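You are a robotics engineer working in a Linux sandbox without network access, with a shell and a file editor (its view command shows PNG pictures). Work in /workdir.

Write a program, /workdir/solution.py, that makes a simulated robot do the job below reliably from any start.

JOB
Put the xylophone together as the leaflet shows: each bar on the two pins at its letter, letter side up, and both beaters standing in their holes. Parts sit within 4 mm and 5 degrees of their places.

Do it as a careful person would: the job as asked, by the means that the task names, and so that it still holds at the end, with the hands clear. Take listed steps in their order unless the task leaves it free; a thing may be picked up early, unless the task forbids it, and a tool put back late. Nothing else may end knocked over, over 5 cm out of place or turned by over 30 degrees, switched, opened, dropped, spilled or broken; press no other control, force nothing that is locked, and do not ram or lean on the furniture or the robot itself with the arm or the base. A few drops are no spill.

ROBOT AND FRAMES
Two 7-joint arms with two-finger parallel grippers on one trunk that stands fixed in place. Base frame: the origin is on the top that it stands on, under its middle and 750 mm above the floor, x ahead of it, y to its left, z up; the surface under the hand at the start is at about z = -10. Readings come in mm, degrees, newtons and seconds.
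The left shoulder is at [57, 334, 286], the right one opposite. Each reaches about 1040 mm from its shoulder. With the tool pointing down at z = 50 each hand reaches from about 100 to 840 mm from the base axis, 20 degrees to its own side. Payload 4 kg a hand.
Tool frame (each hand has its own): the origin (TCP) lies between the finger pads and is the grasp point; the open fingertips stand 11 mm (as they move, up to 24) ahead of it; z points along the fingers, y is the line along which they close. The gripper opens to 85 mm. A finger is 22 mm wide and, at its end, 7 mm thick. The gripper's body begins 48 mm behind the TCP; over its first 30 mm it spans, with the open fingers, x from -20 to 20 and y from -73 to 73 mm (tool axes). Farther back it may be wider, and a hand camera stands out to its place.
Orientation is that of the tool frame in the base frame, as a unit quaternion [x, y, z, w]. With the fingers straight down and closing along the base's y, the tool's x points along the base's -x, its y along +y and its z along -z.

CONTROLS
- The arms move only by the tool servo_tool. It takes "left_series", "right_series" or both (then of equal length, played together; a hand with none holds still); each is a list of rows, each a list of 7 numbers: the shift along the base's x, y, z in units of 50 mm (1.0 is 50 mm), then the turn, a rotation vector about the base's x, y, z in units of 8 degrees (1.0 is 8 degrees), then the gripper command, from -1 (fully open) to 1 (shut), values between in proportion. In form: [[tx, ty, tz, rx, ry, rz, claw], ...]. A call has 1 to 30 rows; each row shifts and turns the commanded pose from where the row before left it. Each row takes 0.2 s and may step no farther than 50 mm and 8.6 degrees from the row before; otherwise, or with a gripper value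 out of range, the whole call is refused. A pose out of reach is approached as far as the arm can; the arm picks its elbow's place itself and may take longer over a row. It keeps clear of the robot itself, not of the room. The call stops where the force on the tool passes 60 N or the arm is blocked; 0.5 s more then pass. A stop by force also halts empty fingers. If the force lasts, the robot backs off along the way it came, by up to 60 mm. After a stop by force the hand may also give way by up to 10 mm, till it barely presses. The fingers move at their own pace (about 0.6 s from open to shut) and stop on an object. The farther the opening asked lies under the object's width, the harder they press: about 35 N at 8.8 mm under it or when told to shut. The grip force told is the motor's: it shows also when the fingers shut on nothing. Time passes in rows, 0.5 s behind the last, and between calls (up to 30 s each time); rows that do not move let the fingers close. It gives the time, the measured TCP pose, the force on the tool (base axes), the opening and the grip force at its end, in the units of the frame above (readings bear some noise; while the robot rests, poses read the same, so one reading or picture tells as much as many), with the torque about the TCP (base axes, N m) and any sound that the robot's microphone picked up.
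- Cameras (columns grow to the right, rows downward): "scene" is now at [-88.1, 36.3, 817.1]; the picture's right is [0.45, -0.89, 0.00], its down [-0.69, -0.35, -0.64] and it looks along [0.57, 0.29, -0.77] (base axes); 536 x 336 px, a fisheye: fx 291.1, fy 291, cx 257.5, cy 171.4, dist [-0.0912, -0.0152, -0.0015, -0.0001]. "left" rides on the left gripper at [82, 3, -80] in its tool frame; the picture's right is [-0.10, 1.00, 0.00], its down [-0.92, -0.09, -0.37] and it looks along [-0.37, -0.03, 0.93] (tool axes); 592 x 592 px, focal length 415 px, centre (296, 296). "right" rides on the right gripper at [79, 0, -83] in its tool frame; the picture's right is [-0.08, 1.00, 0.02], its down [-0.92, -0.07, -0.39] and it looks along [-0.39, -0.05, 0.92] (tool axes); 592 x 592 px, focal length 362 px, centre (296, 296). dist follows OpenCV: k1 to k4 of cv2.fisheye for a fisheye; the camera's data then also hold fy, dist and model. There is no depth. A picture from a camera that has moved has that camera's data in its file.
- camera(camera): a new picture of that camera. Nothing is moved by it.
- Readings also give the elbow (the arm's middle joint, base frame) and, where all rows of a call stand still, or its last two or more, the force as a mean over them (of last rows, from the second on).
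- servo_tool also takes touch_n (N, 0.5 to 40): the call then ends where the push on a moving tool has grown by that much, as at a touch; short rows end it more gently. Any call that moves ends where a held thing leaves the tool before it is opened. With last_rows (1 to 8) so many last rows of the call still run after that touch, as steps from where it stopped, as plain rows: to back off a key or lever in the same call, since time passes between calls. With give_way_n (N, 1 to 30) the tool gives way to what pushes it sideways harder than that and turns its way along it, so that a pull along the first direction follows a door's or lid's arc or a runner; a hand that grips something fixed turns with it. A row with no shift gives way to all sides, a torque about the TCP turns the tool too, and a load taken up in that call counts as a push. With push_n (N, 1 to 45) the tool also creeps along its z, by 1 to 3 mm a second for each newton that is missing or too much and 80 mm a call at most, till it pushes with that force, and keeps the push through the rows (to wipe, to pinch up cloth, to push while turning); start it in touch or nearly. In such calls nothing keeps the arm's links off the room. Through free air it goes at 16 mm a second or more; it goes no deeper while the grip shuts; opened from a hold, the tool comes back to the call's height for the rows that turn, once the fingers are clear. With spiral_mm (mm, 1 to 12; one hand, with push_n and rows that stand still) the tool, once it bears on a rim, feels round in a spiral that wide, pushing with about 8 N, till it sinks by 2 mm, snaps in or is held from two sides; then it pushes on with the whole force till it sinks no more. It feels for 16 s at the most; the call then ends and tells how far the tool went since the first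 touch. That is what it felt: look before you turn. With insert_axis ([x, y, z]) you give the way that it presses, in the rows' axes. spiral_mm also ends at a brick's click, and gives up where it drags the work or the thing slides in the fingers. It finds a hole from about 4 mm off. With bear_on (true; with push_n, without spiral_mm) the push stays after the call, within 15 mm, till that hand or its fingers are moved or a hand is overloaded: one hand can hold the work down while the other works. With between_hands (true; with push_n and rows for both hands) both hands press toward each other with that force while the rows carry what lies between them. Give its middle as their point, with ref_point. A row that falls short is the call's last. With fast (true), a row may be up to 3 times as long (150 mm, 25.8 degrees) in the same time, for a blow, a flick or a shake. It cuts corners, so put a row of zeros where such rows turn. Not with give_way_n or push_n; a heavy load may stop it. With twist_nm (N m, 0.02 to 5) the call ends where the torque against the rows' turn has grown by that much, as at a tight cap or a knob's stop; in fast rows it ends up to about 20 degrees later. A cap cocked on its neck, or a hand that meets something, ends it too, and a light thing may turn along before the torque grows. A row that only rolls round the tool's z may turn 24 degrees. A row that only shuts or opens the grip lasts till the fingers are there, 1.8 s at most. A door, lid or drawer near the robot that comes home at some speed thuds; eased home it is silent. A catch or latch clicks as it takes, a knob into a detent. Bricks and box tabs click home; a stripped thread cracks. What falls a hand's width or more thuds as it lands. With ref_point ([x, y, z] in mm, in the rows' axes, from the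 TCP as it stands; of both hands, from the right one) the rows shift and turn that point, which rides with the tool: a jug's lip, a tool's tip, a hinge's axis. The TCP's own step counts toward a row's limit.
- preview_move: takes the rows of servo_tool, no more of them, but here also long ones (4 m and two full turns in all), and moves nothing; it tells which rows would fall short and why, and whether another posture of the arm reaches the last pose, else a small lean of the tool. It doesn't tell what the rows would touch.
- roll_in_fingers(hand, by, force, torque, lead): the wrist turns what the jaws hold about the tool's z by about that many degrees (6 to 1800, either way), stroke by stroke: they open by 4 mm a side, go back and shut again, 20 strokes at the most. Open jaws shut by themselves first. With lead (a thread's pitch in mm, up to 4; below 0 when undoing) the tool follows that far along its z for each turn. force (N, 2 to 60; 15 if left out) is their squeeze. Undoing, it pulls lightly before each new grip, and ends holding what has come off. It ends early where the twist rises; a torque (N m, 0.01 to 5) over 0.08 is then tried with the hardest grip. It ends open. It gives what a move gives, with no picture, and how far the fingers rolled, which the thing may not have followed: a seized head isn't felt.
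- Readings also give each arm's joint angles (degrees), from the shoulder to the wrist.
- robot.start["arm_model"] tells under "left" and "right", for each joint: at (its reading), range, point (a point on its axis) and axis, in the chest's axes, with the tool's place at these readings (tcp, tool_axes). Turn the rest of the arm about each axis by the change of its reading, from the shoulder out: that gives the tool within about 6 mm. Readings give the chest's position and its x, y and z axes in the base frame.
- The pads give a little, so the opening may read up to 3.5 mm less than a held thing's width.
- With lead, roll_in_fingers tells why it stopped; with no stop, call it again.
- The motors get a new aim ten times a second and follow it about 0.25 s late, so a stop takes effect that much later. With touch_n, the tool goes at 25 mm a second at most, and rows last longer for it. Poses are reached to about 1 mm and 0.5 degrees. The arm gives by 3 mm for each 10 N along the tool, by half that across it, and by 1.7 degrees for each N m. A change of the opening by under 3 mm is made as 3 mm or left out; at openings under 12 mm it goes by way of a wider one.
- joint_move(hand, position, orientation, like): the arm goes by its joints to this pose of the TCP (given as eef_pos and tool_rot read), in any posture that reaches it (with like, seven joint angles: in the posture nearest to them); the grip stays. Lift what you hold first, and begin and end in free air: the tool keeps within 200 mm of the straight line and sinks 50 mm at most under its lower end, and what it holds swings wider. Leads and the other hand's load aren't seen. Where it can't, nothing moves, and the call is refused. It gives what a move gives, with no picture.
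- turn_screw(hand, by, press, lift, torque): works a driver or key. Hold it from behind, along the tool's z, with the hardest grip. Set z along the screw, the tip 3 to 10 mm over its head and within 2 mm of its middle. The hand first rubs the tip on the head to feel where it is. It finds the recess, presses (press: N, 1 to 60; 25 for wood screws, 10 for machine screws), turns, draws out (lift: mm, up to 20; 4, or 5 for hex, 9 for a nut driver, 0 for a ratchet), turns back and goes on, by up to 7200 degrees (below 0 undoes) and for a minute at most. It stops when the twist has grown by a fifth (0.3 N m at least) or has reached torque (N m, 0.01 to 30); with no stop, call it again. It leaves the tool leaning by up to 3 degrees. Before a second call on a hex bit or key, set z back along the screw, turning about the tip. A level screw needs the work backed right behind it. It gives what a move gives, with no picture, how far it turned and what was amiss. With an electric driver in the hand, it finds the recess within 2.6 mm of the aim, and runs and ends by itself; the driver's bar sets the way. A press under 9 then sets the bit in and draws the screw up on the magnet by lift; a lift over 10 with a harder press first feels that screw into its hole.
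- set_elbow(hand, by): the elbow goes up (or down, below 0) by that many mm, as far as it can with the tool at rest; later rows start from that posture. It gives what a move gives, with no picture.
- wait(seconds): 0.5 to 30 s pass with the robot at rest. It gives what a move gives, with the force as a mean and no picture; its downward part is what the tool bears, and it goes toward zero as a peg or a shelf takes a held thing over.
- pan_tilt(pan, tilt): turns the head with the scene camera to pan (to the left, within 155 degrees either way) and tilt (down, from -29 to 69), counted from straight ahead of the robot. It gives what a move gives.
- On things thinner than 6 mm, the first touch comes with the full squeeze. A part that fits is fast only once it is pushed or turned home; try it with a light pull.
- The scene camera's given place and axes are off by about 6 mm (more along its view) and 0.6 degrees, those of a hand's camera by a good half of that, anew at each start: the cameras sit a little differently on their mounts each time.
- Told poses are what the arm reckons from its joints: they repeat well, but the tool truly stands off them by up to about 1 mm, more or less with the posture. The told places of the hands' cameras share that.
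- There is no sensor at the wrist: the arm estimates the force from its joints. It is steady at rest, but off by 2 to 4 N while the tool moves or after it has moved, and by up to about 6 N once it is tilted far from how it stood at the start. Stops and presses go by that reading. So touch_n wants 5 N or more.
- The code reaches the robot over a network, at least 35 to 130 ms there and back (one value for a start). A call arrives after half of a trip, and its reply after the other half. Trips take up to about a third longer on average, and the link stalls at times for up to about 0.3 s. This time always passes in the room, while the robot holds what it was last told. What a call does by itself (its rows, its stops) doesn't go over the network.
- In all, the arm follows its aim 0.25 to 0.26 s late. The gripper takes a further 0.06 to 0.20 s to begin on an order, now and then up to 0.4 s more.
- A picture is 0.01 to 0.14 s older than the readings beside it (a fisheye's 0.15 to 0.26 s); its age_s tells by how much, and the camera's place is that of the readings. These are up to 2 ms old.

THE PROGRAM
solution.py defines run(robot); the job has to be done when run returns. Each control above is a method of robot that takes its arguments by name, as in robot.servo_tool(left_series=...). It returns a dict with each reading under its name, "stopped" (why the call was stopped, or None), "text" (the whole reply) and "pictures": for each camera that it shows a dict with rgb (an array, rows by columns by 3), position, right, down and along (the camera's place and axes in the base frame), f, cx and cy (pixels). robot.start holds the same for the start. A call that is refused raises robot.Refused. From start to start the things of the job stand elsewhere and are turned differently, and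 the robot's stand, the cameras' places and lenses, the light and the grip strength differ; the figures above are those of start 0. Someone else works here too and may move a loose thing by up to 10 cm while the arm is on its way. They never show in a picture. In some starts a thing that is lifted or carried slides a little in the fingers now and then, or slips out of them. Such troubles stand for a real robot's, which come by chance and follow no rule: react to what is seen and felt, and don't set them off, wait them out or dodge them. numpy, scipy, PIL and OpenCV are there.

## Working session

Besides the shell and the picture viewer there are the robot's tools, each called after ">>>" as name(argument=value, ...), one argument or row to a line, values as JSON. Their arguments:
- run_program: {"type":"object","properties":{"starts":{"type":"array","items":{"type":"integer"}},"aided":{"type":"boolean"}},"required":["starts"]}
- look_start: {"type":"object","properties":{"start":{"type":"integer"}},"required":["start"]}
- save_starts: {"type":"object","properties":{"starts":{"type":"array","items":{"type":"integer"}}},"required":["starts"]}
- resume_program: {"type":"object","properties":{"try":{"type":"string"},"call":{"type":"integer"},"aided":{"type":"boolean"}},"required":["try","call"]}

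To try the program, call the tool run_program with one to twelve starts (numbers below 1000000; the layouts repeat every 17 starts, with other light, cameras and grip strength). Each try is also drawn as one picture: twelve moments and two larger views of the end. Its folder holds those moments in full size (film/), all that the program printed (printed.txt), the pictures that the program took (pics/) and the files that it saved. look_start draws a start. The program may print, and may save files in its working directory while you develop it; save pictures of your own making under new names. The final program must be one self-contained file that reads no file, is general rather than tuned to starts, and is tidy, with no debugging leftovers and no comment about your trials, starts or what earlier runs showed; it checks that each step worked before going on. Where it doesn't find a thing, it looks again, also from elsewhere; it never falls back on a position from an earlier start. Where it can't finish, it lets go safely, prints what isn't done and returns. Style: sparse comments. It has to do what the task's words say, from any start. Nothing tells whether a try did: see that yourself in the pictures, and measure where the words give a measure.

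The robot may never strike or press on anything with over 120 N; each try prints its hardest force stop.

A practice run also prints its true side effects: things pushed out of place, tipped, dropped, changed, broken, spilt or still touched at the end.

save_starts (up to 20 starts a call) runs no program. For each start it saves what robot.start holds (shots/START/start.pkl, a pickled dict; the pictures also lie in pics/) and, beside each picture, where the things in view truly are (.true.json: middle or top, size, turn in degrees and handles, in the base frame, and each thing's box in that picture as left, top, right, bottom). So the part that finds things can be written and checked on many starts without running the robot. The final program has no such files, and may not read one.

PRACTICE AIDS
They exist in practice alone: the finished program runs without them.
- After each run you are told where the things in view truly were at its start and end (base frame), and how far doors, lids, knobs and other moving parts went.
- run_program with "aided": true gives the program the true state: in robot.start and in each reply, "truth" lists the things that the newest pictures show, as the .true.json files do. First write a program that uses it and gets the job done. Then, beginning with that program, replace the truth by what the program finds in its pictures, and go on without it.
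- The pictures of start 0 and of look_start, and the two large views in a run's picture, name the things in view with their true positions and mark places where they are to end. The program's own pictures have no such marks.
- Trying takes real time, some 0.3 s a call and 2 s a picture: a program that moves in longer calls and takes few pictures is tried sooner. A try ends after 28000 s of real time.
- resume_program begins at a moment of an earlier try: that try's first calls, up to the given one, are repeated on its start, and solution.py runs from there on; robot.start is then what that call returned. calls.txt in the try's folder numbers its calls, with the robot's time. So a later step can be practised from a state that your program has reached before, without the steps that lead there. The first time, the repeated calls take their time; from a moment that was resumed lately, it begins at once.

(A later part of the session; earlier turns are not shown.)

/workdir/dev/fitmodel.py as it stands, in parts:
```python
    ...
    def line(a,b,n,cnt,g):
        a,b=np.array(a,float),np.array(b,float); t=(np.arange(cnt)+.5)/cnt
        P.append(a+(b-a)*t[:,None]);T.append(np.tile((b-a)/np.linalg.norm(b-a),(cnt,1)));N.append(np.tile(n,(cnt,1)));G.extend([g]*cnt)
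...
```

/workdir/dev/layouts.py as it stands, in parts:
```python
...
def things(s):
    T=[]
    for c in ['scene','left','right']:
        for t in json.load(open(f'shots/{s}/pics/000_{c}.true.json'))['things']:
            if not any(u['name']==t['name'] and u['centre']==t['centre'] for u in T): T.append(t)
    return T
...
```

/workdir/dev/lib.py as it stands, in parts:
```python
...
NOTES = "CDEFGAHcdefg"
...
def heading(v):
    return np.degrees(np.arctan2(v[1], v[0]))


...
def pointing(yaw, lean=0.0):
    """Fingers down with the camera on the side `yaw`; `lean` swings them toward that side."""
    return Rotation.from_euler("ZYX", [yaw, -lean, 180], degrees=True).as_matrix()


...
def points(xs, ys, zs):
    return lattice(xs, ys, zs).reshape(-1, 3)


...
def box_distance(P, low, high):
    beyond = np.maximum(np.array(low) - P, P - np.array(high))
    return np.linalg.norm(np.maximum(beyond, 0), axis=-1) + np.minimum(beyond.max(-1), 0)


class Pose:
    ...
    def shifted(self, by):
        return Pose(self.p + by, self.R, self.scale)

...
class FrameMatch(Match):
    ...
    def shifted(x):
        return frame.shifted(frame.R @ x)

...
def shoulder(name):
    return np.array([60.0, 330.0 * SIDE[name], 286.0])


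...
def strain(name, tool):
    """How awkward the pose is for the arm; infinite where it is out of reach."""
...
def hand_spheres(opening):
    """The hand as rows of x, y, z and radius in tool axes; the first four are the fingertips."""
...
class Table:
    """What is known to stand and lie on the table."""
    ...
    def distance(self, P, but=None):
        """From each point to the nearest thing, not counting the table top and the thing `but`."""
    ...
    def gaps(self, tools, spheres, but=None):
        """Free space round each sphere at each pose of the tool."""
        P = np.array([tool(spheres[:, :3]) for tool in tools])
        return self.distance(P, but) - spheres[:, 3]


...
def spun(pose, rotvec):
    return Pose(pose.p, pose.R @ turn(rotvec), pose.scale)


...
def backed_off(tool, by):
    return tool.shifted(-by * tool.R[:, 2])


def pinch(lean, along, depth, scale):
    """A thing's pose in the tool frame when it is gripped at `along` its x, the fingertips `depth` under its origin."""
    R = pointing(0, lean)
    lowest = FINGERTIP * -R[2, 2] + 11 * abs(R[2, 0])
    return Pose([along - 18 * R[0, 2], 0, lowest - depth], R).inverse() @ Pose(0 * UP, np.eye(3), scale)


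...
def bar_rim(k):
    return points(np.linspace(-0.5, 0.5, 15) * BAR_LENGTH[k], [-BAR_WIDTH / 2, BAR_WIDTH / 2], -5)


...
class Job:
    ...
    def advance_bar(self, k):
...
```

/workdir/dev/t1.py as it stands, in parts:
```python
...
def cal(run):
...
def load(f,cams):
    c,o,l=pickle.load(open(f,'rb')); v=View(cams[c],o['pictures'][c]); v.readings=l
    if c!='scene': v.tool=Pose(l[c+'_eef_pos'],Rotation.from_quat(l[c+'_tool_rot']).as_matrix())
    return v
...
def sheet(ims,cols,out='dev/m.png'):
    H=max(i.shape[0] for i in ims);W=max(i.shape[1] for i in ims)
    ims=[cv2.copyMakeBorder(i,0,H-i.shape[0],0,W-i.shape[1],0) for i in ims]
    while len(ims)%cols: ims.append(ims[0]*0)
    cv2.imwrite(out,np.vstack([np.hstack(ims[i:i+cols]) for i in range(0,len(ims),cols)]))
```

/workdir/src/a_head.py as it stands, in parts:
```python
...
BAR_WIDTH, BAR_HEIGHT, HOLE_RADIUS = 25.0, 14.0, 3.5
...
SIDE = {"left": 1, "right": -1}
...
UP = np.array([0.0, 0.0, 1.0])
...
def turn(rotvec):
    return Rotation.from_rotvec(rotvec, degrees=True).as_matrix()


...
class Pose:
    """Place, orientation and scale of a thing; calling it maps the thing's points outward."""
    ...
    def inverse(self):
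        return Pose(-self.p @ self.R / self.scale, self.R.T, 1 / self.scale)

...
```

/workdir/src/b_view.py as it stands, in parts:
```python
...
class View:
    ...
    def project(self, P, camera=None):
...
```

View /workdir/dev/m.png

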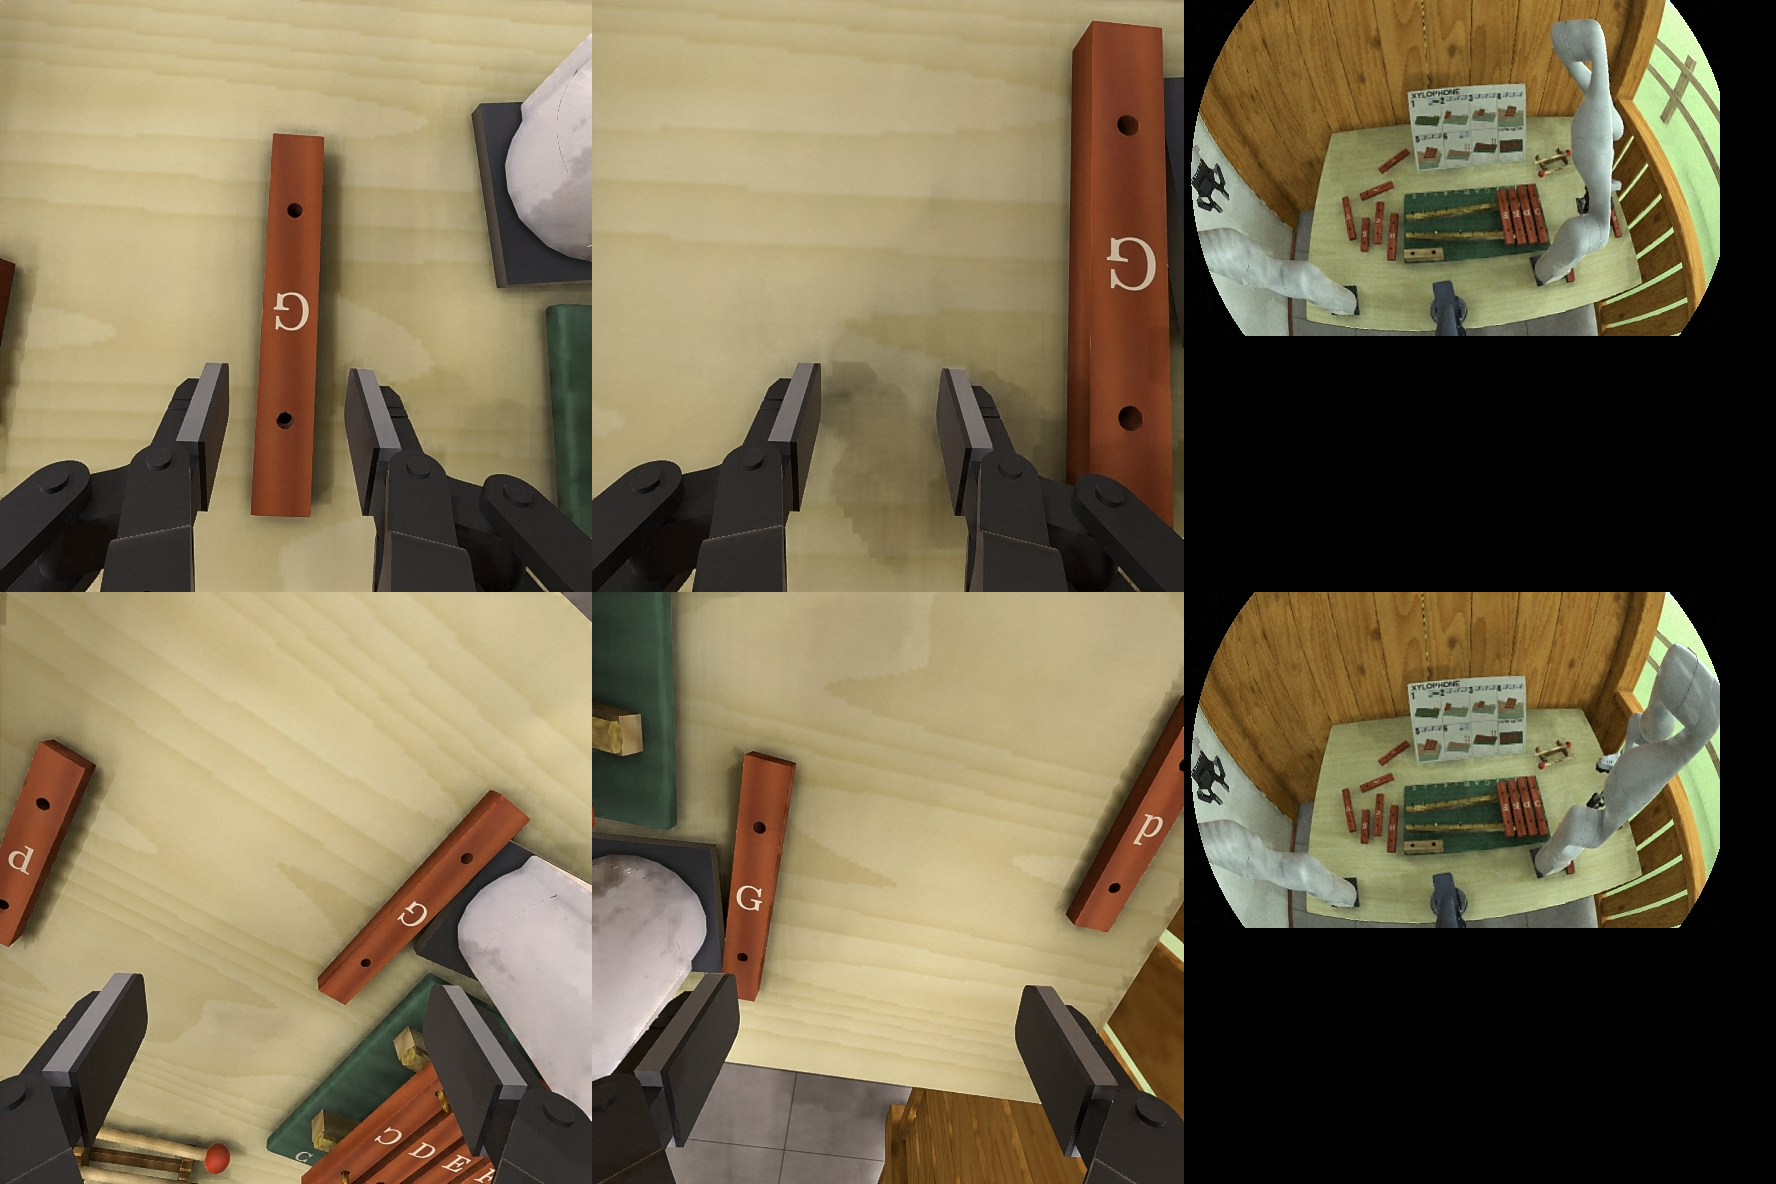

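```bash
cd /workdir && sed -n 1,75p src/a_head.py && cat > dev/q2.py <<'E'
from t1 import *
run='runs/037_start81'
F,cams,L=cal(run)
t=Table(F,L); t.seated={0,1,2,3}
bar=Pose([84.79,-408.97,F.p[2]+BAR_HEIGHT*F.scale],turn(-9*UP),F.scale)
t.loose[4]=bar
print(F.p,F.scale)
for ways in (mountings,bar_relayings,draggings):
    t0=time.time(); g=ways(t,4); print(ways.__name__,len(g),[(round(x.cost),x.name) for x in g[:5]],time.time()-t0)
for lean in (0,10,20,30,40,50):
  for along in (0,-25,-45,-60,-70):
    hold=pinch(lean,along,BAR_HEIGHT*bar.scale-2.5,bar.scale)
    for yaw in (180,):
        tool=spun(bar,yaw*UP)@hold.inverse()
        way=[backed_off(tool,b) for b in (0,20,70)]
        g=t.gaps(way,hand_spheres(38),bar)
        sp=hand_spheres(27)
        print(lean,along,yaw,tool.p,[round(strain(n,w),0) for n in SIDE for w in (way[0],way[-1])],g[:,:12].min().round(1),g[:,12:].min().round(1),((tool(sp[:,:3])[:,2]-sp[:,3]).min()-F.p[2]).round(1))
v=load(f'{run}/v038.pkl',cams)
print([m for m in dir(v) if not m.startswith('_')])
E
python3 dev/q2.py
```

```text
"""Puts the xylophone together in the leaflet's order: the bars from C to g, then the beaters."""
import copy
import itertools
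from contextlib import suppress

import cv2
import numpy as np
from scipy.optimize import differential_evolution
from scipy.spatial.transform import Rotation

# The kit at its nominal size, in mm; its actual scale is measured. The frame's x runs from C to g,
# its y from the letters to the beater block, and its z up from the table.
NOTES = "CDEFGAHcdefg"
BAR_LENGTH = 204.0 - 8.0 * np.arange(12)
HOLE_OFFSET = 0.276 * BAR_LENGTH
BAR_WIDTH, BAR_HEIGHT, HOLE_RADIUS = 25.0, 14.0, 3.5
SLOT_X, SLOT_Y = 34.0 * (np.arange(12) - 5.5), 8.5
BOARD_X, BOARD_Y, BOARD_TOP = 220.5, 118.0, 16.0
RAIL_FOOT, RAIL_CROWN, RAIL_TOP = 9.2, 8.0, 38.3
PIN_RADIUS, PIN_TOP, SEAT = 2.25, 69.0, 42.0
BLOCK_X, BLOCK_Y, BLOCK_TOP = (104.7, 215.3), (89.4, 115.6), 52.4
SOCKETS = np.array([[130.0, 102.5, BLOCK_TOP], [190.0, 102.5, BLOCK_TOP]])
LETTERS = np.c_[SLOT_X + [-0.7, -0.3, -0.4, -0.7, -0.5, 0.1, -0.2, -0.6, 0.3, -0.5, -0.4, -0.4],
                -107.4 + np.array([0, 0, -0.2, 0.8, -0.3, -1.7, 0, -2.6, -1.1, -2.5, 0.3, 0.3]),
                np.full(12, BOARD_TOP)]
BALL_RADIUS, SHAFT_RADIUS, SHAFT_LENGTH, SOCKET_RADIUS, SOCKET_DEPTH = 12.0, 5.0, 162.0, 6.0, 30.0
REST_BOXES = (([-55, -36, 0], [-45, 36, 21]), ([45, -36, 0], [55, 36, 21]), ([-50, -8, 0], [50, 8, 4]))
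LEAFLET_WIDTH, LEAFLET_HEIGHT, LEAFLET_DEPTH, LEAFLET_SLOPE = 419.0, 264.0, 192.0, 0.58
LEAFLET_DRAWINGS = np.array([[-0.37, 0.64, 0], [0.11, 0.23, 0], [0.355, 0.225, 0]])
ROUGH_TABLE_Z, TABLE_HALF, TABLE_DEPTH, RAILING_TOP = -5.0, 690.0, 740.0, 220.0

SIDE = {"left": 1, "right": -1}
UPPER_ARM, FOREARM, WRIST_TO_TCP, FINGERTIP = 420.8, 314.4, 309.5, 24.0
NOTCH = 1.35 * BALL_RADIUS
UP = np.array([0.0, 0.0, 1.0])


class Trouble(Exception):
    """A step did not work."""


class NotFound(Trouble):
    """A thing is nowhere to be seen."""


class NoWay(Trouble):
    """A hand cannot get to a pose."""


def first(results):
    return next(filter(None, results), None)


# ---------------------------------------------------------------- geometry

def unit(v):
    return v / np.maximum(np.linalg.norm(v, axis=-1, keepdims=True), 1e-9)


def wrap(angle):
    return (angle + 180) % 360 - 180


def heading(v):
    return np.degrees(np.arctan2(v[1], v[0]))


def turn(rotvec):
    return Rotation.from_rotvec(rotvec, degrees=True).as_matrix()


def turn_between(start, end):
    return Rotation.from_matrix(end @ start.T).as_rotvec(degrees=True)


[ 276.19 -140.18   -9.89] 1.067543557075401
mountings 0 [] 0.09961748123168945
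bar_relayings 0 [] 4.298241138458252
draggings 0 [] 2.3440308570861816
0 0 180 [  84.79 -408.97   16.61] [inf, inf, inf, inf] 0.7 -37.2 2.5
0 -25 180 [ 109.48 -412.88   16.61] [inf, inf, inf, inf] 17.5 -33.7 2.5
0 -45 180 [ 129.24 -416.01   16.61] [inf, inf, inf, inf] 21.2 -28.1 2.5
0 -60 180 [ 144.05 -418.36   16.61] [inf, inf, inf, inf] 22.0 -19.7 2.5
0 -70 180 [ 153.93 -419.92   16.61] [inf, inf, inf, inf] 22.6 -12.8 2.5
10 0 180 [  87.88 -409.46   18.16] [inf, inf, inf, inf] 3.4 -33.0 3.1
10 -25 180 [ 112.57 -413.37   18.16] [inf, inf, inf, inf] 20.9 -22.6 3.1
10 -45 180 [ 132.32 -416.5    18.16] [inf, inf, inf, inf] 21.5 -8.8 3.1
10 -60 180 [ 147.14 -418.85   18.16] [inf, inf, inf, inf] 22.3 3.2 3.1
10 -70 180 [ 157.02 -420.41   18.16] [inf, inf, inf, inf] 22.9 11.3 3.1
20 0 180 [  90.87 -409.93   18.93] [inf, inf, inf, inf] 4.8 -18.6 3.5
20 -25 180 [ 115.56 -413.84   18.93] [inf, inf, inf, inf] 20.9 0.1 3.5
20 -45 180 [ 135.32 -416.97   18.93] [inf, inf, inf, inf] 21.9 10.6 3.5
20 -60 180 [ 150.13 -419.32   18.93] [inf, inf, inf, np.float64(19.0)] 22.7 13.8 3.5
20 -70 180 [ 160.01 -420.88   18.93] [inf, inf, inf, np.float64(16.0)] 23.3 14.3 3.5
30 0 180 [  93.68 -410.38   18.9 ] [inf, inf, inf, np.float64(21.0)] 5.8 0.6 3.8
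30 -25 180 [ 118.37 -414.29   18.9 ] [inf, inf, inf, np.float64(15.0)] 20.9 12.9 3.8
30 -45 180 [ 138.13 -417.42   18.9 ] [inf, inf, inf, np.float64(14.0)] 22.0 11.7 3.8
30 -60 180 [ 152.94 -419.76   18.9 ] [inf, inf, inf, np.float64(14.0)] 22.8 12.2 3.8
30 -70 180 [ 162.82 -421.33   18.9 ] [inf, inf, np.float64(15.0), np.float64(14.0)] 23.4 14.2 3.8
40 0 180 [  96.22 -410.78   18.07] [inf, inf, inf, np.float64(14.0)] 5.9 6.7 3.9
40 -25 180 [ 120.91 -414.69   18.07] [inf, inf, inf, np.float64(14.0)] 20.9 7.4 3.9
40 -45 180 [ 140.66 -417.82   18.07] [inf, inf, inf, np.float64(14.0)] 22.0 7.1 3.9
40 -60 180 [ 155.48 -420.17   18.07] [inf, inf, np.float64(15.0), np.float64(14.0)] 22.8 9.6 3.9
40 -70 180 [ 165.36 -421.73   18.07] [inf, inf, np.float64(15.0), np.float64(14.0)] 23.4 14.2 3.9
50 0 180 [  98.41 -411.13   16.47] [inf, inf, inf, np.float64(15.0)] 6.3 7.2 3.9
50 -25 180 [ 123.1  -415.04   16.47] [inf, inf, inf, np.float64(14.0)] 20.9 2.3 3.9
50 -45 180 [ 142.86 -418.17   16.47] [inf, inf, inf, np.float64(14.0)] 22.0 3.4 3.9
50 -60 180 [ 157.67 -420.51   16.47] [inf, inf, np.float64(15.0), np.float64(14.0)] 22.8 10.3 3.9
50 -70 180 [ 167.55 -422.08   16.47] [inf, inf, np.float64(15.0), np.float64(14.0)] 23.4 11.2 3.9
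['camera', 'centre', 'dist', 'edges', 'focal', 'green_excess', 'green_level', 'ground', 'light', 'project', 'read', 'readings', 'redness', 'rgb', 'shows', 'smooth', 'source', 'told', 'tones', 'tool', 'warmth', 'wood_excess', 'wood_light', 'wooden', 'yellowness']
```

```bash
cd /workdir && cat dev/layouts.py; ls dev | tr '\n' ' '; sed -n 75,150p src/a_head.py; sed -n 1,60p src/b_view.py; nproc; python3 - <<'E'
import pickle
s=pickle.load(open('shots/0/start.pkl','rb'))
for j in s['arm_model']['right']['joints'] if 'joints' in s['arm_model']['right'] else s['arm_model']['right'].items(): print(j)
E
```

```text
import json,glob,numpy as np,cv2,pickle,sys
def things(s):
    T=[]
    for c in ['scene','left','right']:
        for t in json.load(open(f'shots/{s}/pics/000_{c}.true.json'))['things']:
            if not any(u['name']==t['name'] and u['centre']==t['centre'] for u in T): T.append(t)
    return T
if __name__=='__main__':
  ims=[]
  for s in range(20):
    T=things(s)
    im=np.full((400,750,3),255,np.uint8)
    P=lambda x,y:(int(375-y/2.1),int(370-x/2.1))
    for y in (330,-330): cv2.circle(im,P(60,y),25,(150,150,150),-1)
    cv2.circle(im,P(0,0),15,(150,150,150),-1)
    for t in T:
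        a=np.radians(t['yaw']);sx,sy,sz=t['size']
        if t['name']=='beater': sx,sy=25,sz
        R=np.array([[np.cos(a),-np.sin(a)],[np.sin(a),np.cos(a)]])
        q=[P(*(R@np.array([i*sx/2,j*sy/2])+t['centre'][:2])) for i,j in((1,1),(1,-1),(-1,-1),(-1,1))]
        cv2.polylines(im,[np.array(q)],True,(0,0,200) if t['tilt']>5 and 'bar' in t['name'] else (0,0,0))
        n=t['name']
        if 'bar' in n: n=n.split()[1].upper() if 'low' in n else n.split()[1]
        cv2.putText(im,n[:6],P(*t['centre'][:2]),0,.45,(200,0,0))
    cv2.putText(im,str(s),(10,30),0,1,(0,0,0))
    ims.append(im)
    print(s,len([t for t in T if 'bar' in t['name']]),[(t['name'],t['centre'],t['size'],t['yaw'],t['tilt'],t['foot_top_z']) for t in T if 'bar' not in t['name'] or 'low c' in t['name'] or 'high g' in t['name'] or t['tilt']])
  for k in range(0,20,6):
    x=ims[k:k+6]; x+= [x[0]*0]*(6-len(x))
    cv2.imwrite(f'dev/lay{k}.png',np.vstack([np.hstack(x[i:i+2]) for i in (0,2,4)]))
base.py build.py ed.py ev.py final_v1.py fitmodel.py g1.py g2.py g3.py g4.py joints.pk js.py lay0.png lay12.png lay18.png lay6.png layouts.py leaf.pk leafacc.pk lib.py lib_old.py m.png m2.png m3.png mg.py mont.py pm.py q1.py q2.py sc0.png sc1.png t1.py t10.py t2.py t20.py t21.py t22.py t23.py t24.py t25.py t26.py t27.py t28.py t29.py t3.py t30.py t31.py t32.py t33.py t34.py t35.py t36.py t37.py t38.py t39.py t4.py t40.py t41.py t5.py t6.py t7.py t8.py t9.py v0.py 
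def pointing(yaw, lean=0.0):
    """Fingers down with the camera on the side `yaw`; `lean` swings them toward that side."""
    return Rotation.from_euler("ZYX", [yaw, -lean, 180], degrees=True).as_matrix()


def tilt_and_yaw(R):
    """The turn about a level axis and the yaw for which R is turn(tilt) @ pointing(yaw)."""
    tilt = unit(np.cross(R[:, 2], UP)) * np.degrees(np.arccos(np.clip(-R[2, 2], -1, 1)))
    return tilt, heading(turn(-tilt) @ R[:, 0])


def lattice(xs, ys, zs):
    return np.stack(np.meshgrid(xs, ys, zs, indexing="ij"), -1).astype(float)


def points(xs, ys, zs):
    return lattice(xs, ys, zs).reshape(-1, 3)


def circle(count):
    angle = np.linspace(0, 2 * np.pi, count, endpoint=False)
    return np.c_[np.cos(angle), np.sin(angle), np.zeros(count)]


def box_distance(P, low, high):
    beyond = np.maximum(np.array(low) - P, P - np.array(high))
    return np.linalg.norm(np.maximum(beyond, 0), axis=-1) + np.minimum(beyond.max(-1), 0)


class Pose:
    """Place, orientation and scale of a thing; calling it maps the thing's points outward."""

    def __init__(self, p, R, scale=1.0):
        self.p, self.R, self.scale = np.array(p, float), R, scale

    def __call__(self, P):
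        return self.scale * np.asarray(P, float) @ self.R.T + self.p

    def __matmul__(self, other):
        return Pose(self(other.p), self.R @ other.R, self.scale * other.scale)

    def inverse(self):
        return Pose(-self.p @ self.R / self.scale, self.R.T, 1 / self.scale)

    def shifted(self, by):
        return Pose(self.p + by, self.R, self.scale)

    def nudged(self, x):
        """Shifted by x[:3] and turned by x[3:6] in its own axes."""
        return Pose(self.p + self.R @ x[:3], self.R @ turn(x[3:6]), self.scale)


def apart(one, other, P):
    return np.linalg.norm(one(P) - other(P), axis=-1).max()


def robust_step(residuals, x, sigma, spread):
    """One Gauss-Newton step with a Cauchy loss and a prior of zero, give or take `sigma`."""
    r = residuals(x)
    J = np.stack([(residuals(x + 1e-4 * e) - r) / 1e-4 for e in np.eye(len(x))], 1)
    weight, prior = 1 / (1 + (r / spread) ** 2), (2 / np.asarray(sigma, float)) ** 2
    return x - np.linalg.solve(J.T @ (J * weight[:, None]) + np.diag(prior), J.T @ (r * weight) + prior * x)


# ---------------------------------------------------------------- pictures

def sample(image, pixels, mode=cv2.INTER_LINEAR):
    flat = np.asarray(pixels, np.float32).reshape(-1, 2)
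    padded = np.pad(flat, ((0, 1024 - len(flat) % 1024), (0, 0))).reshape(-1, 1024, 2)
    values = cv2.remap(image, padded, None, mode, borderMode=cv2.BORDER_REPLICATE)
    return values.reshape((-1,) + image.shape[2:])[:len(flat)].reshape(pixels.shape[:-1] + image.shape[2:])


def ramp(value, width):
    return np.clip(value / width, -1, 1)


class Camera:
    """The measured error of a camera's mount, and the levels that tell bars and board from the table in its colours."""

    def __init__(self, name):
        self.name, self.mount, self.wood, self.green = name, np.zeros(6), None, None


class View:
    """A picture with the pose from which it was taken."""

    def __init__(self, source, data):
        self.source, self.rgb, self.dist = source, data["rgb"].astype(np.float32), data.get("dist")
        axes = Rotation.from_matrix(np.c_[data["right"], data["down"], data["along"]]).as_matrix()
        self.told = Pose(data["position"], axes)
        self.camera = self.told.nudged(source.mount)
        self.focal = np.array([data["f"], data.get("fy", data["f"])])
        self.centre = np.array([data["cx"], data["cy"]]) - 0.5
        self.smooth = cv2.GaussianBlur(self.rgb, (0, 0), 1.0)
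        r, g, b = cv2.split(self.smooth + 5)
        self.light = self.rgb.mean(2)
        self.green_excess = g - r
        self.redness, self.yellowness = np.log(r / g), np.log(g / b)
        self.warmth = self.redness + 0.4 * self.yellowness
        self.tones = np.dstack([np.log(r + g + b) / 2, 2 * self.redness, 2 * self.yellowness])

    def green_level(self, P, percent=8):
        """The redness below which a pixel counts as green, from points of which at least so many percent are green."""
        q = self.project(P)
        return np.percentile(sample(self.redness, q[self.shows(q)]), percent) + 0.22 if self.shows(q).any() else -9

    def wooden(self, pixels):
        return sample(self.warmth, pixels) > self.source.wood

    def wood_excess(self):
        """High on the bars, and near or below zero on all else, in shade or in light."""
        return self.smooth[..., 0] - self.smooth[..., 1] * np.exp(self.source.wood - 0.2)

    def wood_light(self):
        """Lower in a bar's holes than on its face, whether they are dark or something shows through them."""
        return np.clip(5 * self.wood_excess(), 0.4 * self.smooth[..., 0], self.smooth[..., 0])

    def ground(self, z, step, count):
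        """A square lattice on the level z, where the camera looks."""
        middle = self.camera.p + self.camera.R[:, 2] * (self.camera.p[2] - z)
        span = step * np.arange(-count, count + 1)
        return lattice(middle[0] + span, middle[1] + span, z)[:, :, 0]

2
('at', [0.38, 21.49, -36.07, 92.69, 13.18, 70.21, 140.99])
('range', [[-175.0, 175.0], [-126.0, 126.0], [-175.0, 175.0], [2.0, 145.0], [-175.0, 175.0], [-117.0, 117.0], [-175.0, 175.0]])
('point', [[60.0, -330.0, -128.3], [60.0, -335.4, 0.0], [137.1, -341.2, 195.8], [210.7, -335.6, 392.9], [359.3, -206.9, 323.5], [436.6, -143.9, 287.6], [436.2, -143.7, 120.1]])
('axis', [[0.0, 0.0, 1.0], [-0.0066, 1.0, 0.0], [-0.3663, -0.0024, -0.9305], [-0.5532, 0.8046, 0.2157], [-0.7302, -0.593, 0.3395], [-0.6301, 0.7765, 0.0012], [0.0015, -0.0003, 1.0]])
('slides', [False, False, False, False, False, False, False])
('tcp', [436.0, -143.7, -21.9])
('tool_axes', [[-1.0, -0.0008, 0.0015], [-0.0008, 1.0, 0.0003], [-0.0015, 0.0003, -1.0]])
```

```bash
cd /workdir && sed -n 60,100p src/b_view.py; python3 - <<'E'
import sys; sys.path.insert(0,'dev')
from layouts import things
for t in things(81): print(t)
E
cat > dev/q3.py <<'E'
from t1 import *
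run='runs/037_start81'
F,cams,L=cal(run)
ims=[]
for n in (38,45,46):
    v=load(f'{run}/v{n:03d}.pkl',cams); im=v.rgb[...,::-1].astype(np.uint8).copy()
    for half,top in ((55,0),):
        C=points([60-half,60+half],[-330-half,-330+half],[F.p[2],top])
        q=v.project(C)
        for i in range(8):
            for j in range(i):
                if bin(i^j).count('1')==1: cv2.line(im,tuple(np.round(q[i]).astype(int)),tuple(np.round(q[j]).astype(int)),(0,255,0),1)
    ims.append(im)
sheet(ims,3)
E
python3 dev/q3.py
```

```text
    def project(self, P, camera=None):
        camera = camera or self.camera
        q = (P - camera.p) @ camera.R
        if self.dist is None:
            return q[..., :2] / np.maximum(q[..., 2:], 1.0) * self.focal + self.centre
        angle = np.arctan2(np.hypot(q[..., :1], q[..., 1:2]), q[..., 2:])
        bent = angle * np.polyval([*self.dist[::-1], 1], angle ** 2)
        return unit(q[..., :2]) * bent * self.focal + self.centre

    def shows(self, pixels, margin=5):
        return ((pixels > margin) & (pixels < np.array(self.light.shape[::-1]) - 1 - margin)).all(-1)

    def read(self, image, P):
        return sample(image, self.project(P))

    def edges(self, image, pose, outline, reach):
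        """Where `image` rises (or, in colour, changes) most steeply across each (point, tangent, outward) of an outline."""
        P, tangent, outward = outline
        q = self.project(pose(P))
        n = unit((self.project(pose(P + 0.1 * tangent)) - q)[:, ::-1] * [1, -1])
        n *= np.sign(((self.project(pose(P + 0.1 * outward)) - q) * n).sum(1, keepdims=True))
        offsets = np.arange(-reach - 1, reach + 1.01, 0.5)
        profile = sample(image, q[:, None] + n[:, None] * offsets[:, None], cv2.INTER_CUBIC)
        slope = profile[:, 2:] - profile[:, :-2]
        slope = np.linalg.norm(slope, axis=2) if image.ndim == 3 else slope
        before, here, after = slope[:, :-2], slope[:, 1:-1], slope[:, 2:]
        peaks = np.where((here > before) & (here >= after), here, 0)
        best = np.arange(len(q)), peaks.argmax(1)
        fine = 0.25 * (before - after)[best] / np.minimum((before - 2 * here + after)[best], -1e-6)
        found = q + n * (offsets[best[1] + 2] + np.clip(fine, -0.5, 0.5))[:, None]
        return found, n, peaks[best] * self.shows(found) * self.shows(q)


class Match:
    """Points of a thing, in groups, with the pixels at which a view shows them and the directions in which those are sure."""

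    def __init__(self, view):
        self.view, self.groups = view, []

    def add(self, model, pixels, normals, good):
{'name': 'xylophone frame', 'centre': [276.0, -140.0, 28.0], 'size': [473.0, 254.0, 74.0], 'yaw': 84.0, 'tilt': 0, 'foot_top_z': [-9.0, 64.0], 'box': [199, 107, 352, 201]}
{'name': 'low c note bar', 'centre': [512.0, 344.0, -2.0], 'size': [27.0, 217.0, 15.0], 'yaw': -111.0, 'tilt': 0, 'foot_top_z': [-9.0, 6.0], 'box': [124, 112, 146, 164]}
{'name': 'low d note bar', 'centre': [192.0, -566.0, -2.0], 'size': [27.0, 209.0, 15.0], 'yaw': 87.0, 'tilt': 0, 'foot_top_z': [-9.0, 6.0], 'box': [377, 113, 396, 137]}
{'name': 'low e note bar', 'centre': [228.0, -393.0, -2.0], 'size': [27.0, 200.0, 15.0], 'yaw': 86.0, 'tilt': 0, 'foot_top_z': [-9.0, 6.0], 'box': [335, 116, 358, 164]}
{'name': 'low f note bar', 'centre': [132.0, -443.0, -2.0], 'size': [27.0, 192.0, 15.0], 'yaw': 84.0, 'tilt': 0, 'foot_top_z': [-9.0, 6.0], 'box': [359, 136, 386, 190]}
{'name': 'low g note bar', 'centre': [122.0, -495.0, -2.0], 'size': [27.0, 183.0, 15.0], 'yaw': -97.0, 'tilt': 0, 'foot_top_z': [-9.0, 6.0], 'box': [387, 176, 398, 187]}
{'name': 'low a note bar', 'centre': [367.0, 297.0, -2.0], 'size': [27.0, 175.0, 15.0], 'yaw': -80.0, 'tilt': 0, 'foot_top_z': [-9.0, 6.0], 'box': [139, 144, 159, 189]}
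{'name': 'low h note bar', 'centre': [273.0, 137.0, -2.0], 'size': [27.0, 166.0, 15.0], 'yaw': -100.0, 'tilt': 0, 'foot_top_z': [-9.0, 6.0], 'box': [189, 152, 199, 202]}
{'name': 'high c note bar', 'centre': [332.0, 183.0, -2.0], 'size': [27.0, 158.0, 15.0], 'yaw': 83.0, 'tilt': 0, 'foot_top_z': [-9.0, 6.0], 'box': [172, 143, 185, 188]}
{'name': 'high d note bar', 'centre': [159.0, -656.0, -2.0], 'size': [27.0, 149.0, 15.0], 'yaw': 82.0, 'tilt': 0, 'foot_top_z': [-9.0, 6.0], 'box': [415, 146, 424, 159]}
{'name': 'high e note bar', 'centre': [586.0, 112.0, -2.0], 'size': [27.0, 141.0, 15.0], 'yaw': -147.0, 'tilt': 0, 'foot_top_z': [-9.0, 6.0], 'box': [171, 88, 202, 117]}
{'name': 'high f note bar', 'centre': [461.0, 185.0, -2.0], 'size': [27.0, 132.0, 15.0], 'yaw': 16.0, 'tilt': 0, 'foot_top_z': [-9.0, 6.0], 'box': [156, 121, 190, 147]}
{'name': 'high g note bar', 'centre': [293.0, 234.0, -2.0], 'size': [27.0, 124.0, 15.0], 'yaw': 85.0, 'tilt': 0, 'foot_top_z': [-9.0, 6.0], 'box': [161, 162, 173, 198]}
{'name': 'beater', 'centre': [426.0, -504.0, 0.0], 'size': [26.0, 26.0, 186.0], 'yaw': -155.0, 'tilt': 87, 'foot_top_z': [-19.0, 20.0], 'box': [331, 82, 370, 103]}
{'name': 'beater', 'centre': [476.0, -501.0, 11.0], 'size': [26.0, 26.0, 186.0], 'yaw': 9.0, 'tilt': 90, 'foot_top_z': [-4.0, 26.0], 'box': [324, 70, 365, 91]}
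{'name': 'leaflet', 'centre': [602.0, -187.0, 122.0], 'size': [417.0, 191.0, 263.0], 'yaw': -94.0, 'tilt': 0, 'foot_top_z': [-9.0, 254.0], 'box': [202, 13, 318, 109]}
```

View /workdir/dev/m.png

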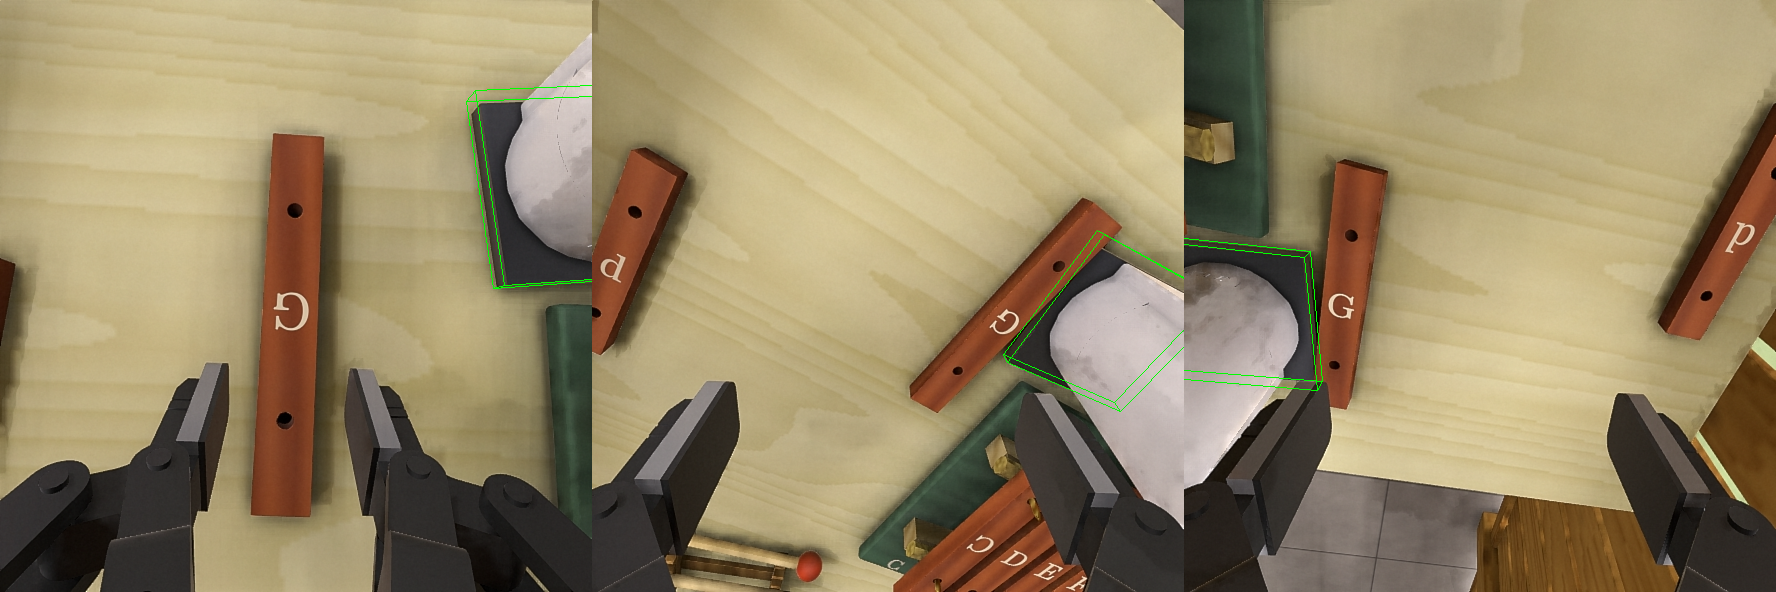

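```bash
cd /workdir && cat > dev/cover.py <<'E'
import sys; sys.path.insert(0,'dev')
from t1 import *
lib.log=lambda *a:None
NAMES=[f"{'low' if n.isupper() else 'high'} {n.lower()} note bar" for n in NOTES]
class FakeRobot:
    class Refused(Exception): pass
    def __init__(s,start): s.start=start
    def preview_move(s,**k): return {'text':''}
def setup(s):
    T=things(s); by=lambda n:[t for t in T if t['name']==n]
    f=by('xylophone frame')[0]; z=f['foot_top_z'][0]-.5; sc=f['size'][0]/443
    F=Pose([*f['centre'][:2],z],turn(f['yaw']*UP),sc)
    l=by('leaflet')[0]; ls=l['size'][0]/419
    L=Pose([*l['centre'][:2],z],turn(l['yaw']*UP),ls); L=Pose(L([0,-96,0]),L.R,ls)
    t=Table(F,L)
    for k,n in enumerate(NAMES):
        for b in by(n)[:1]: t.loose[k]=Pose([*b['centre'][:2],z+BAR_HEIGHT*sc],turn((b['yaw']+90)*UP),sc)
    job=Job(FakeRobot(pickle.load(open(f'shots/{s}/start.pkl','rb')))); job.table=t
    for h in job.hands.values():
        az=55*SIDE[h.name]; h.aim=Pose(shoulder(h.name)+turn(az*UP)@[290,0,130],pointing(az))
    job.use=lambda name: job.hands.get(name)
    return job,t
def cases(seed,per=1,starts=range(17)):
    rng=np.random.default_rng(seed)
    for s in starts:
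        job,t=setup(s); bars=dict(t.loose)
        for k in sorted(bars):
            t.seated=set(range(k)); n=0
            for _ in range(60):
                a=rng.uniform(0,6.283); r=rng.uniform(50,100)
                b=spun(bars[k].shifted([r*np.cos(a),r*np.sin(a),0]),rng.uniform(-12,12)*UP)
                t.loose={j:x for j,x in bars.items() if j>k}
                rim=b(bar_rim(k))
                plates=min(box_distance(rim,[5,y-55,-50],[115,y+55,50]).min() for y in (330,-330))
                if t.distance(rim).min()<2 or plates<1 or b.p[0]<10: continue
                t.loose[k]=b; job.tried=[]
                yield s,k,job,t,b
                n+=1
                if n>=per: break
if __name__=='__main__':
    tally={}
    for s,k,job,t,b in cases(int(sys.argv[1]),int(sys.argv[2])):
        used=[]
        job.approach_bar=lambda *a:None
        for n in ('mount_bar','relay_bar','drag_bar'): setattr(job,n,lambda h,g,k,n=n:used.append((n,g)))
        try: job.advance_bar(k); r=used[0][0]
        except NoWay: r='NONE'
        tally[r]=tally.get(r,0)+1
        if r!='mount_bar': print(s,NOTES[k],r,b.p[:2].round(),round(heading(b.R[:,0])),'free',t.distance(b(bar_rim(k)),b).min().round(1),'dy',round(b.p[1]-t.middle),flush=True)
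    print(tally)
E
(timeout 550 python3 dev/cover.py 1 2 > /tmp/c1.txt 2>&1 &) ; timeout 550 python3 dev/cover.py 2 2 > /tmp/c2.txt 2>&1; sleep 5; cat /tmp/c1.txt /tmp/c2.txt
```

```text
0 C NONE [ 64. 416.] 172 free 14.3 dy 251
0 C drag_bar [107. 439.] 179 free 13.9 dy 274
1 g drag_bar [246. 277.] 171 free 3.5 dy 262
2 D NONE [272. 342.] 178 free 3.2 dy 351
Traceback (most recent call last):
  File "/workdir/dev/cover.py", line 42, in <module>
    for s,k,job,t,b in cases(int(sys.argv[1]),int(sys.argv[2])):
                       ~~~~~^^^^^^^^^^^^^^^^^^^^^^^^^^^^^^^^^^^
  File "/workdir/dev/cover.py", line 26, in cases
    job,t=setup(s); bars=dict(t.loose)
          ~~~~~^^^
  File "/workdir/dev/cover.py", line 13, in setup
    l=by('leaflet')[0]; ls=l['size'][0]/419
      ~~~~~~~~~~~~~^^^
IndexError: list index out of range
0 C NONE [ 67. 416.] -172 free 22.3 dy 251
1 D drag_bar [ 102. -469.] 6 free 71.8 dy -484
1 f drag_bar [289. 278.] -3 free 10.3 dy 263
1 g drag_bar [196. 294.] 177 free 19.1 dy 279
2 D drag_bar [276. 258.] -176 free 5.5 dy 267
2 A drag_bar [201. 247.] -174 free 6.6 dy 256
3 g drag_bar [579. 127.] 179 free 35.5 dy 226
Traceback (most recent call last):
  File "/workdir/dev/cover.py", line 42, in <module>
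    for s,k,job,t,b in cases(int(sys.argv[1]),int(sys.argv[2])):
                       ~~~~~^^^^^^^^^^^^^^^^^^^^^^^^^^^^^^^^^^^
  File "/workdir/dev/cover.py", line 26, in cases
    job,t=setup(s); bars=dict(t.loose)
          ~~~~~^^^
  File "/workdir/dev/cover.py", line 13, in setup
    l=by('leaflet')[0]; ls=l['size'][0]/419
      ~~~~~~~~~~~~~^^^
IndexError: list index out of range
```

```bash
cd /workdir && python3 - <<'E'
import sys,os; sys.path.insert(0,'dev')
from layouts import things
best={}
for s in sorted(map(int,os.listdir('shots'))):
    T=things(s); n=len({t['name'] for t in T if 'bar' in t['name']}); ok=any(t['name']=='leaflet' for t in T) and any(t['name']=='xylophone frame' for t in T)
    print(s,n,ok,end=' | ')
    if ok and n>best.get(s%17,(0,0))[0]: best[s%17]=(n,s)
print(); print(sorted(best.items()))
E
```

```text
0 11 True | 1 12 True | 2 12 True | 3 12 True | 4 12 False | 5 12 True | 6 12 True | 7 10 True | 8 12 True | 9 12 True | 10 12 True | 11 12 False | 12 11 True | 13 12 True | 14 12 True | 15 11 True | 16 12 True | 17 11 True | 18 12 True | 19 12 False | 20 12 True | 21 12 True | 22 12 False | 23 11 True | 24 11 True | 25 11 True | 26 11 True | 27 12 True | 28 12 True | 29 11 True | 30 11 True | 31 12 False | 32 11 True | 33 12 True | 34 11 True | 35 12 True | 36 12 True | 37 12 True | 38 12 True | 39 12 False | 67 12 True | 68 11 True | 69 12 True | 70 12 False | 71 12 True | 72 12 True | 73 12 True | 74 12 True | 75 11 True | 76 12 False | 77 12 True | 78 12 True | 79 12 True | 80 11 True | 81 12 True | 82 12 True | 83 11 True | 84 12 True | 85 11 True | 86 12 True | 
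[(0, (11, 0)), (1, (12, 1)), (2, (12, 2)), (3, (12, 3)), (4, (12, 21)), (5, (12, 5)), (6, (12, 6)), (7, (11, 24)), (8, (12, 8)), (9, (12, 9)), (10, (12, 10)), (11, (12, 28)), (12, (11, 12)), (13, (12, 13)), (14, (12, 14)), (15, (11, 15)), (16, (12, 16))]
```

```bash
cd /workdir && sed -i 's/starts=range(17))/starts=(0,1,2,3,21,5,6,24,8,9,10,28,12,81,14,15,16))/' dev/cover.py && (timeout 560 python3 dev/cover.py 1 2 > /tmp/c1.txt 2>&1 &) ; timeout 560 python3 dev/cover.py 2 2 > /tmp/c2.txt 2>&1; sleep 8; grep -hv drag_bar\ \\[ /tmp/c1.txt /tmp/c2.txt
```

```text
0 C NONE [ 64. 416.] 172 free 14.3 dy 251
2 D NONE [272. 342.] 178 free 3.2 dy 351
12 E NONE [297. 185.] -4 free 4.0 dy 301
{'NONE': 3, 'drag_bar': 15, 'mount_bar': 381}
0 C NONE [ 67. 416.] -172 free 22.3 dy 251
24 d NONE [  80. -463.] 147 free 40.8 dy -562
8 H NONE [657. 242.] -32 free 2.4 dy 153
10 D NONE [ 112. -406.] 13 free 23.9 dy -548
10 D NONE [ 122. -419.] 9 free 36.3 dy -561
{'NONE': 5, 'mount_bar': 376, 'drag_bar': 16}
```

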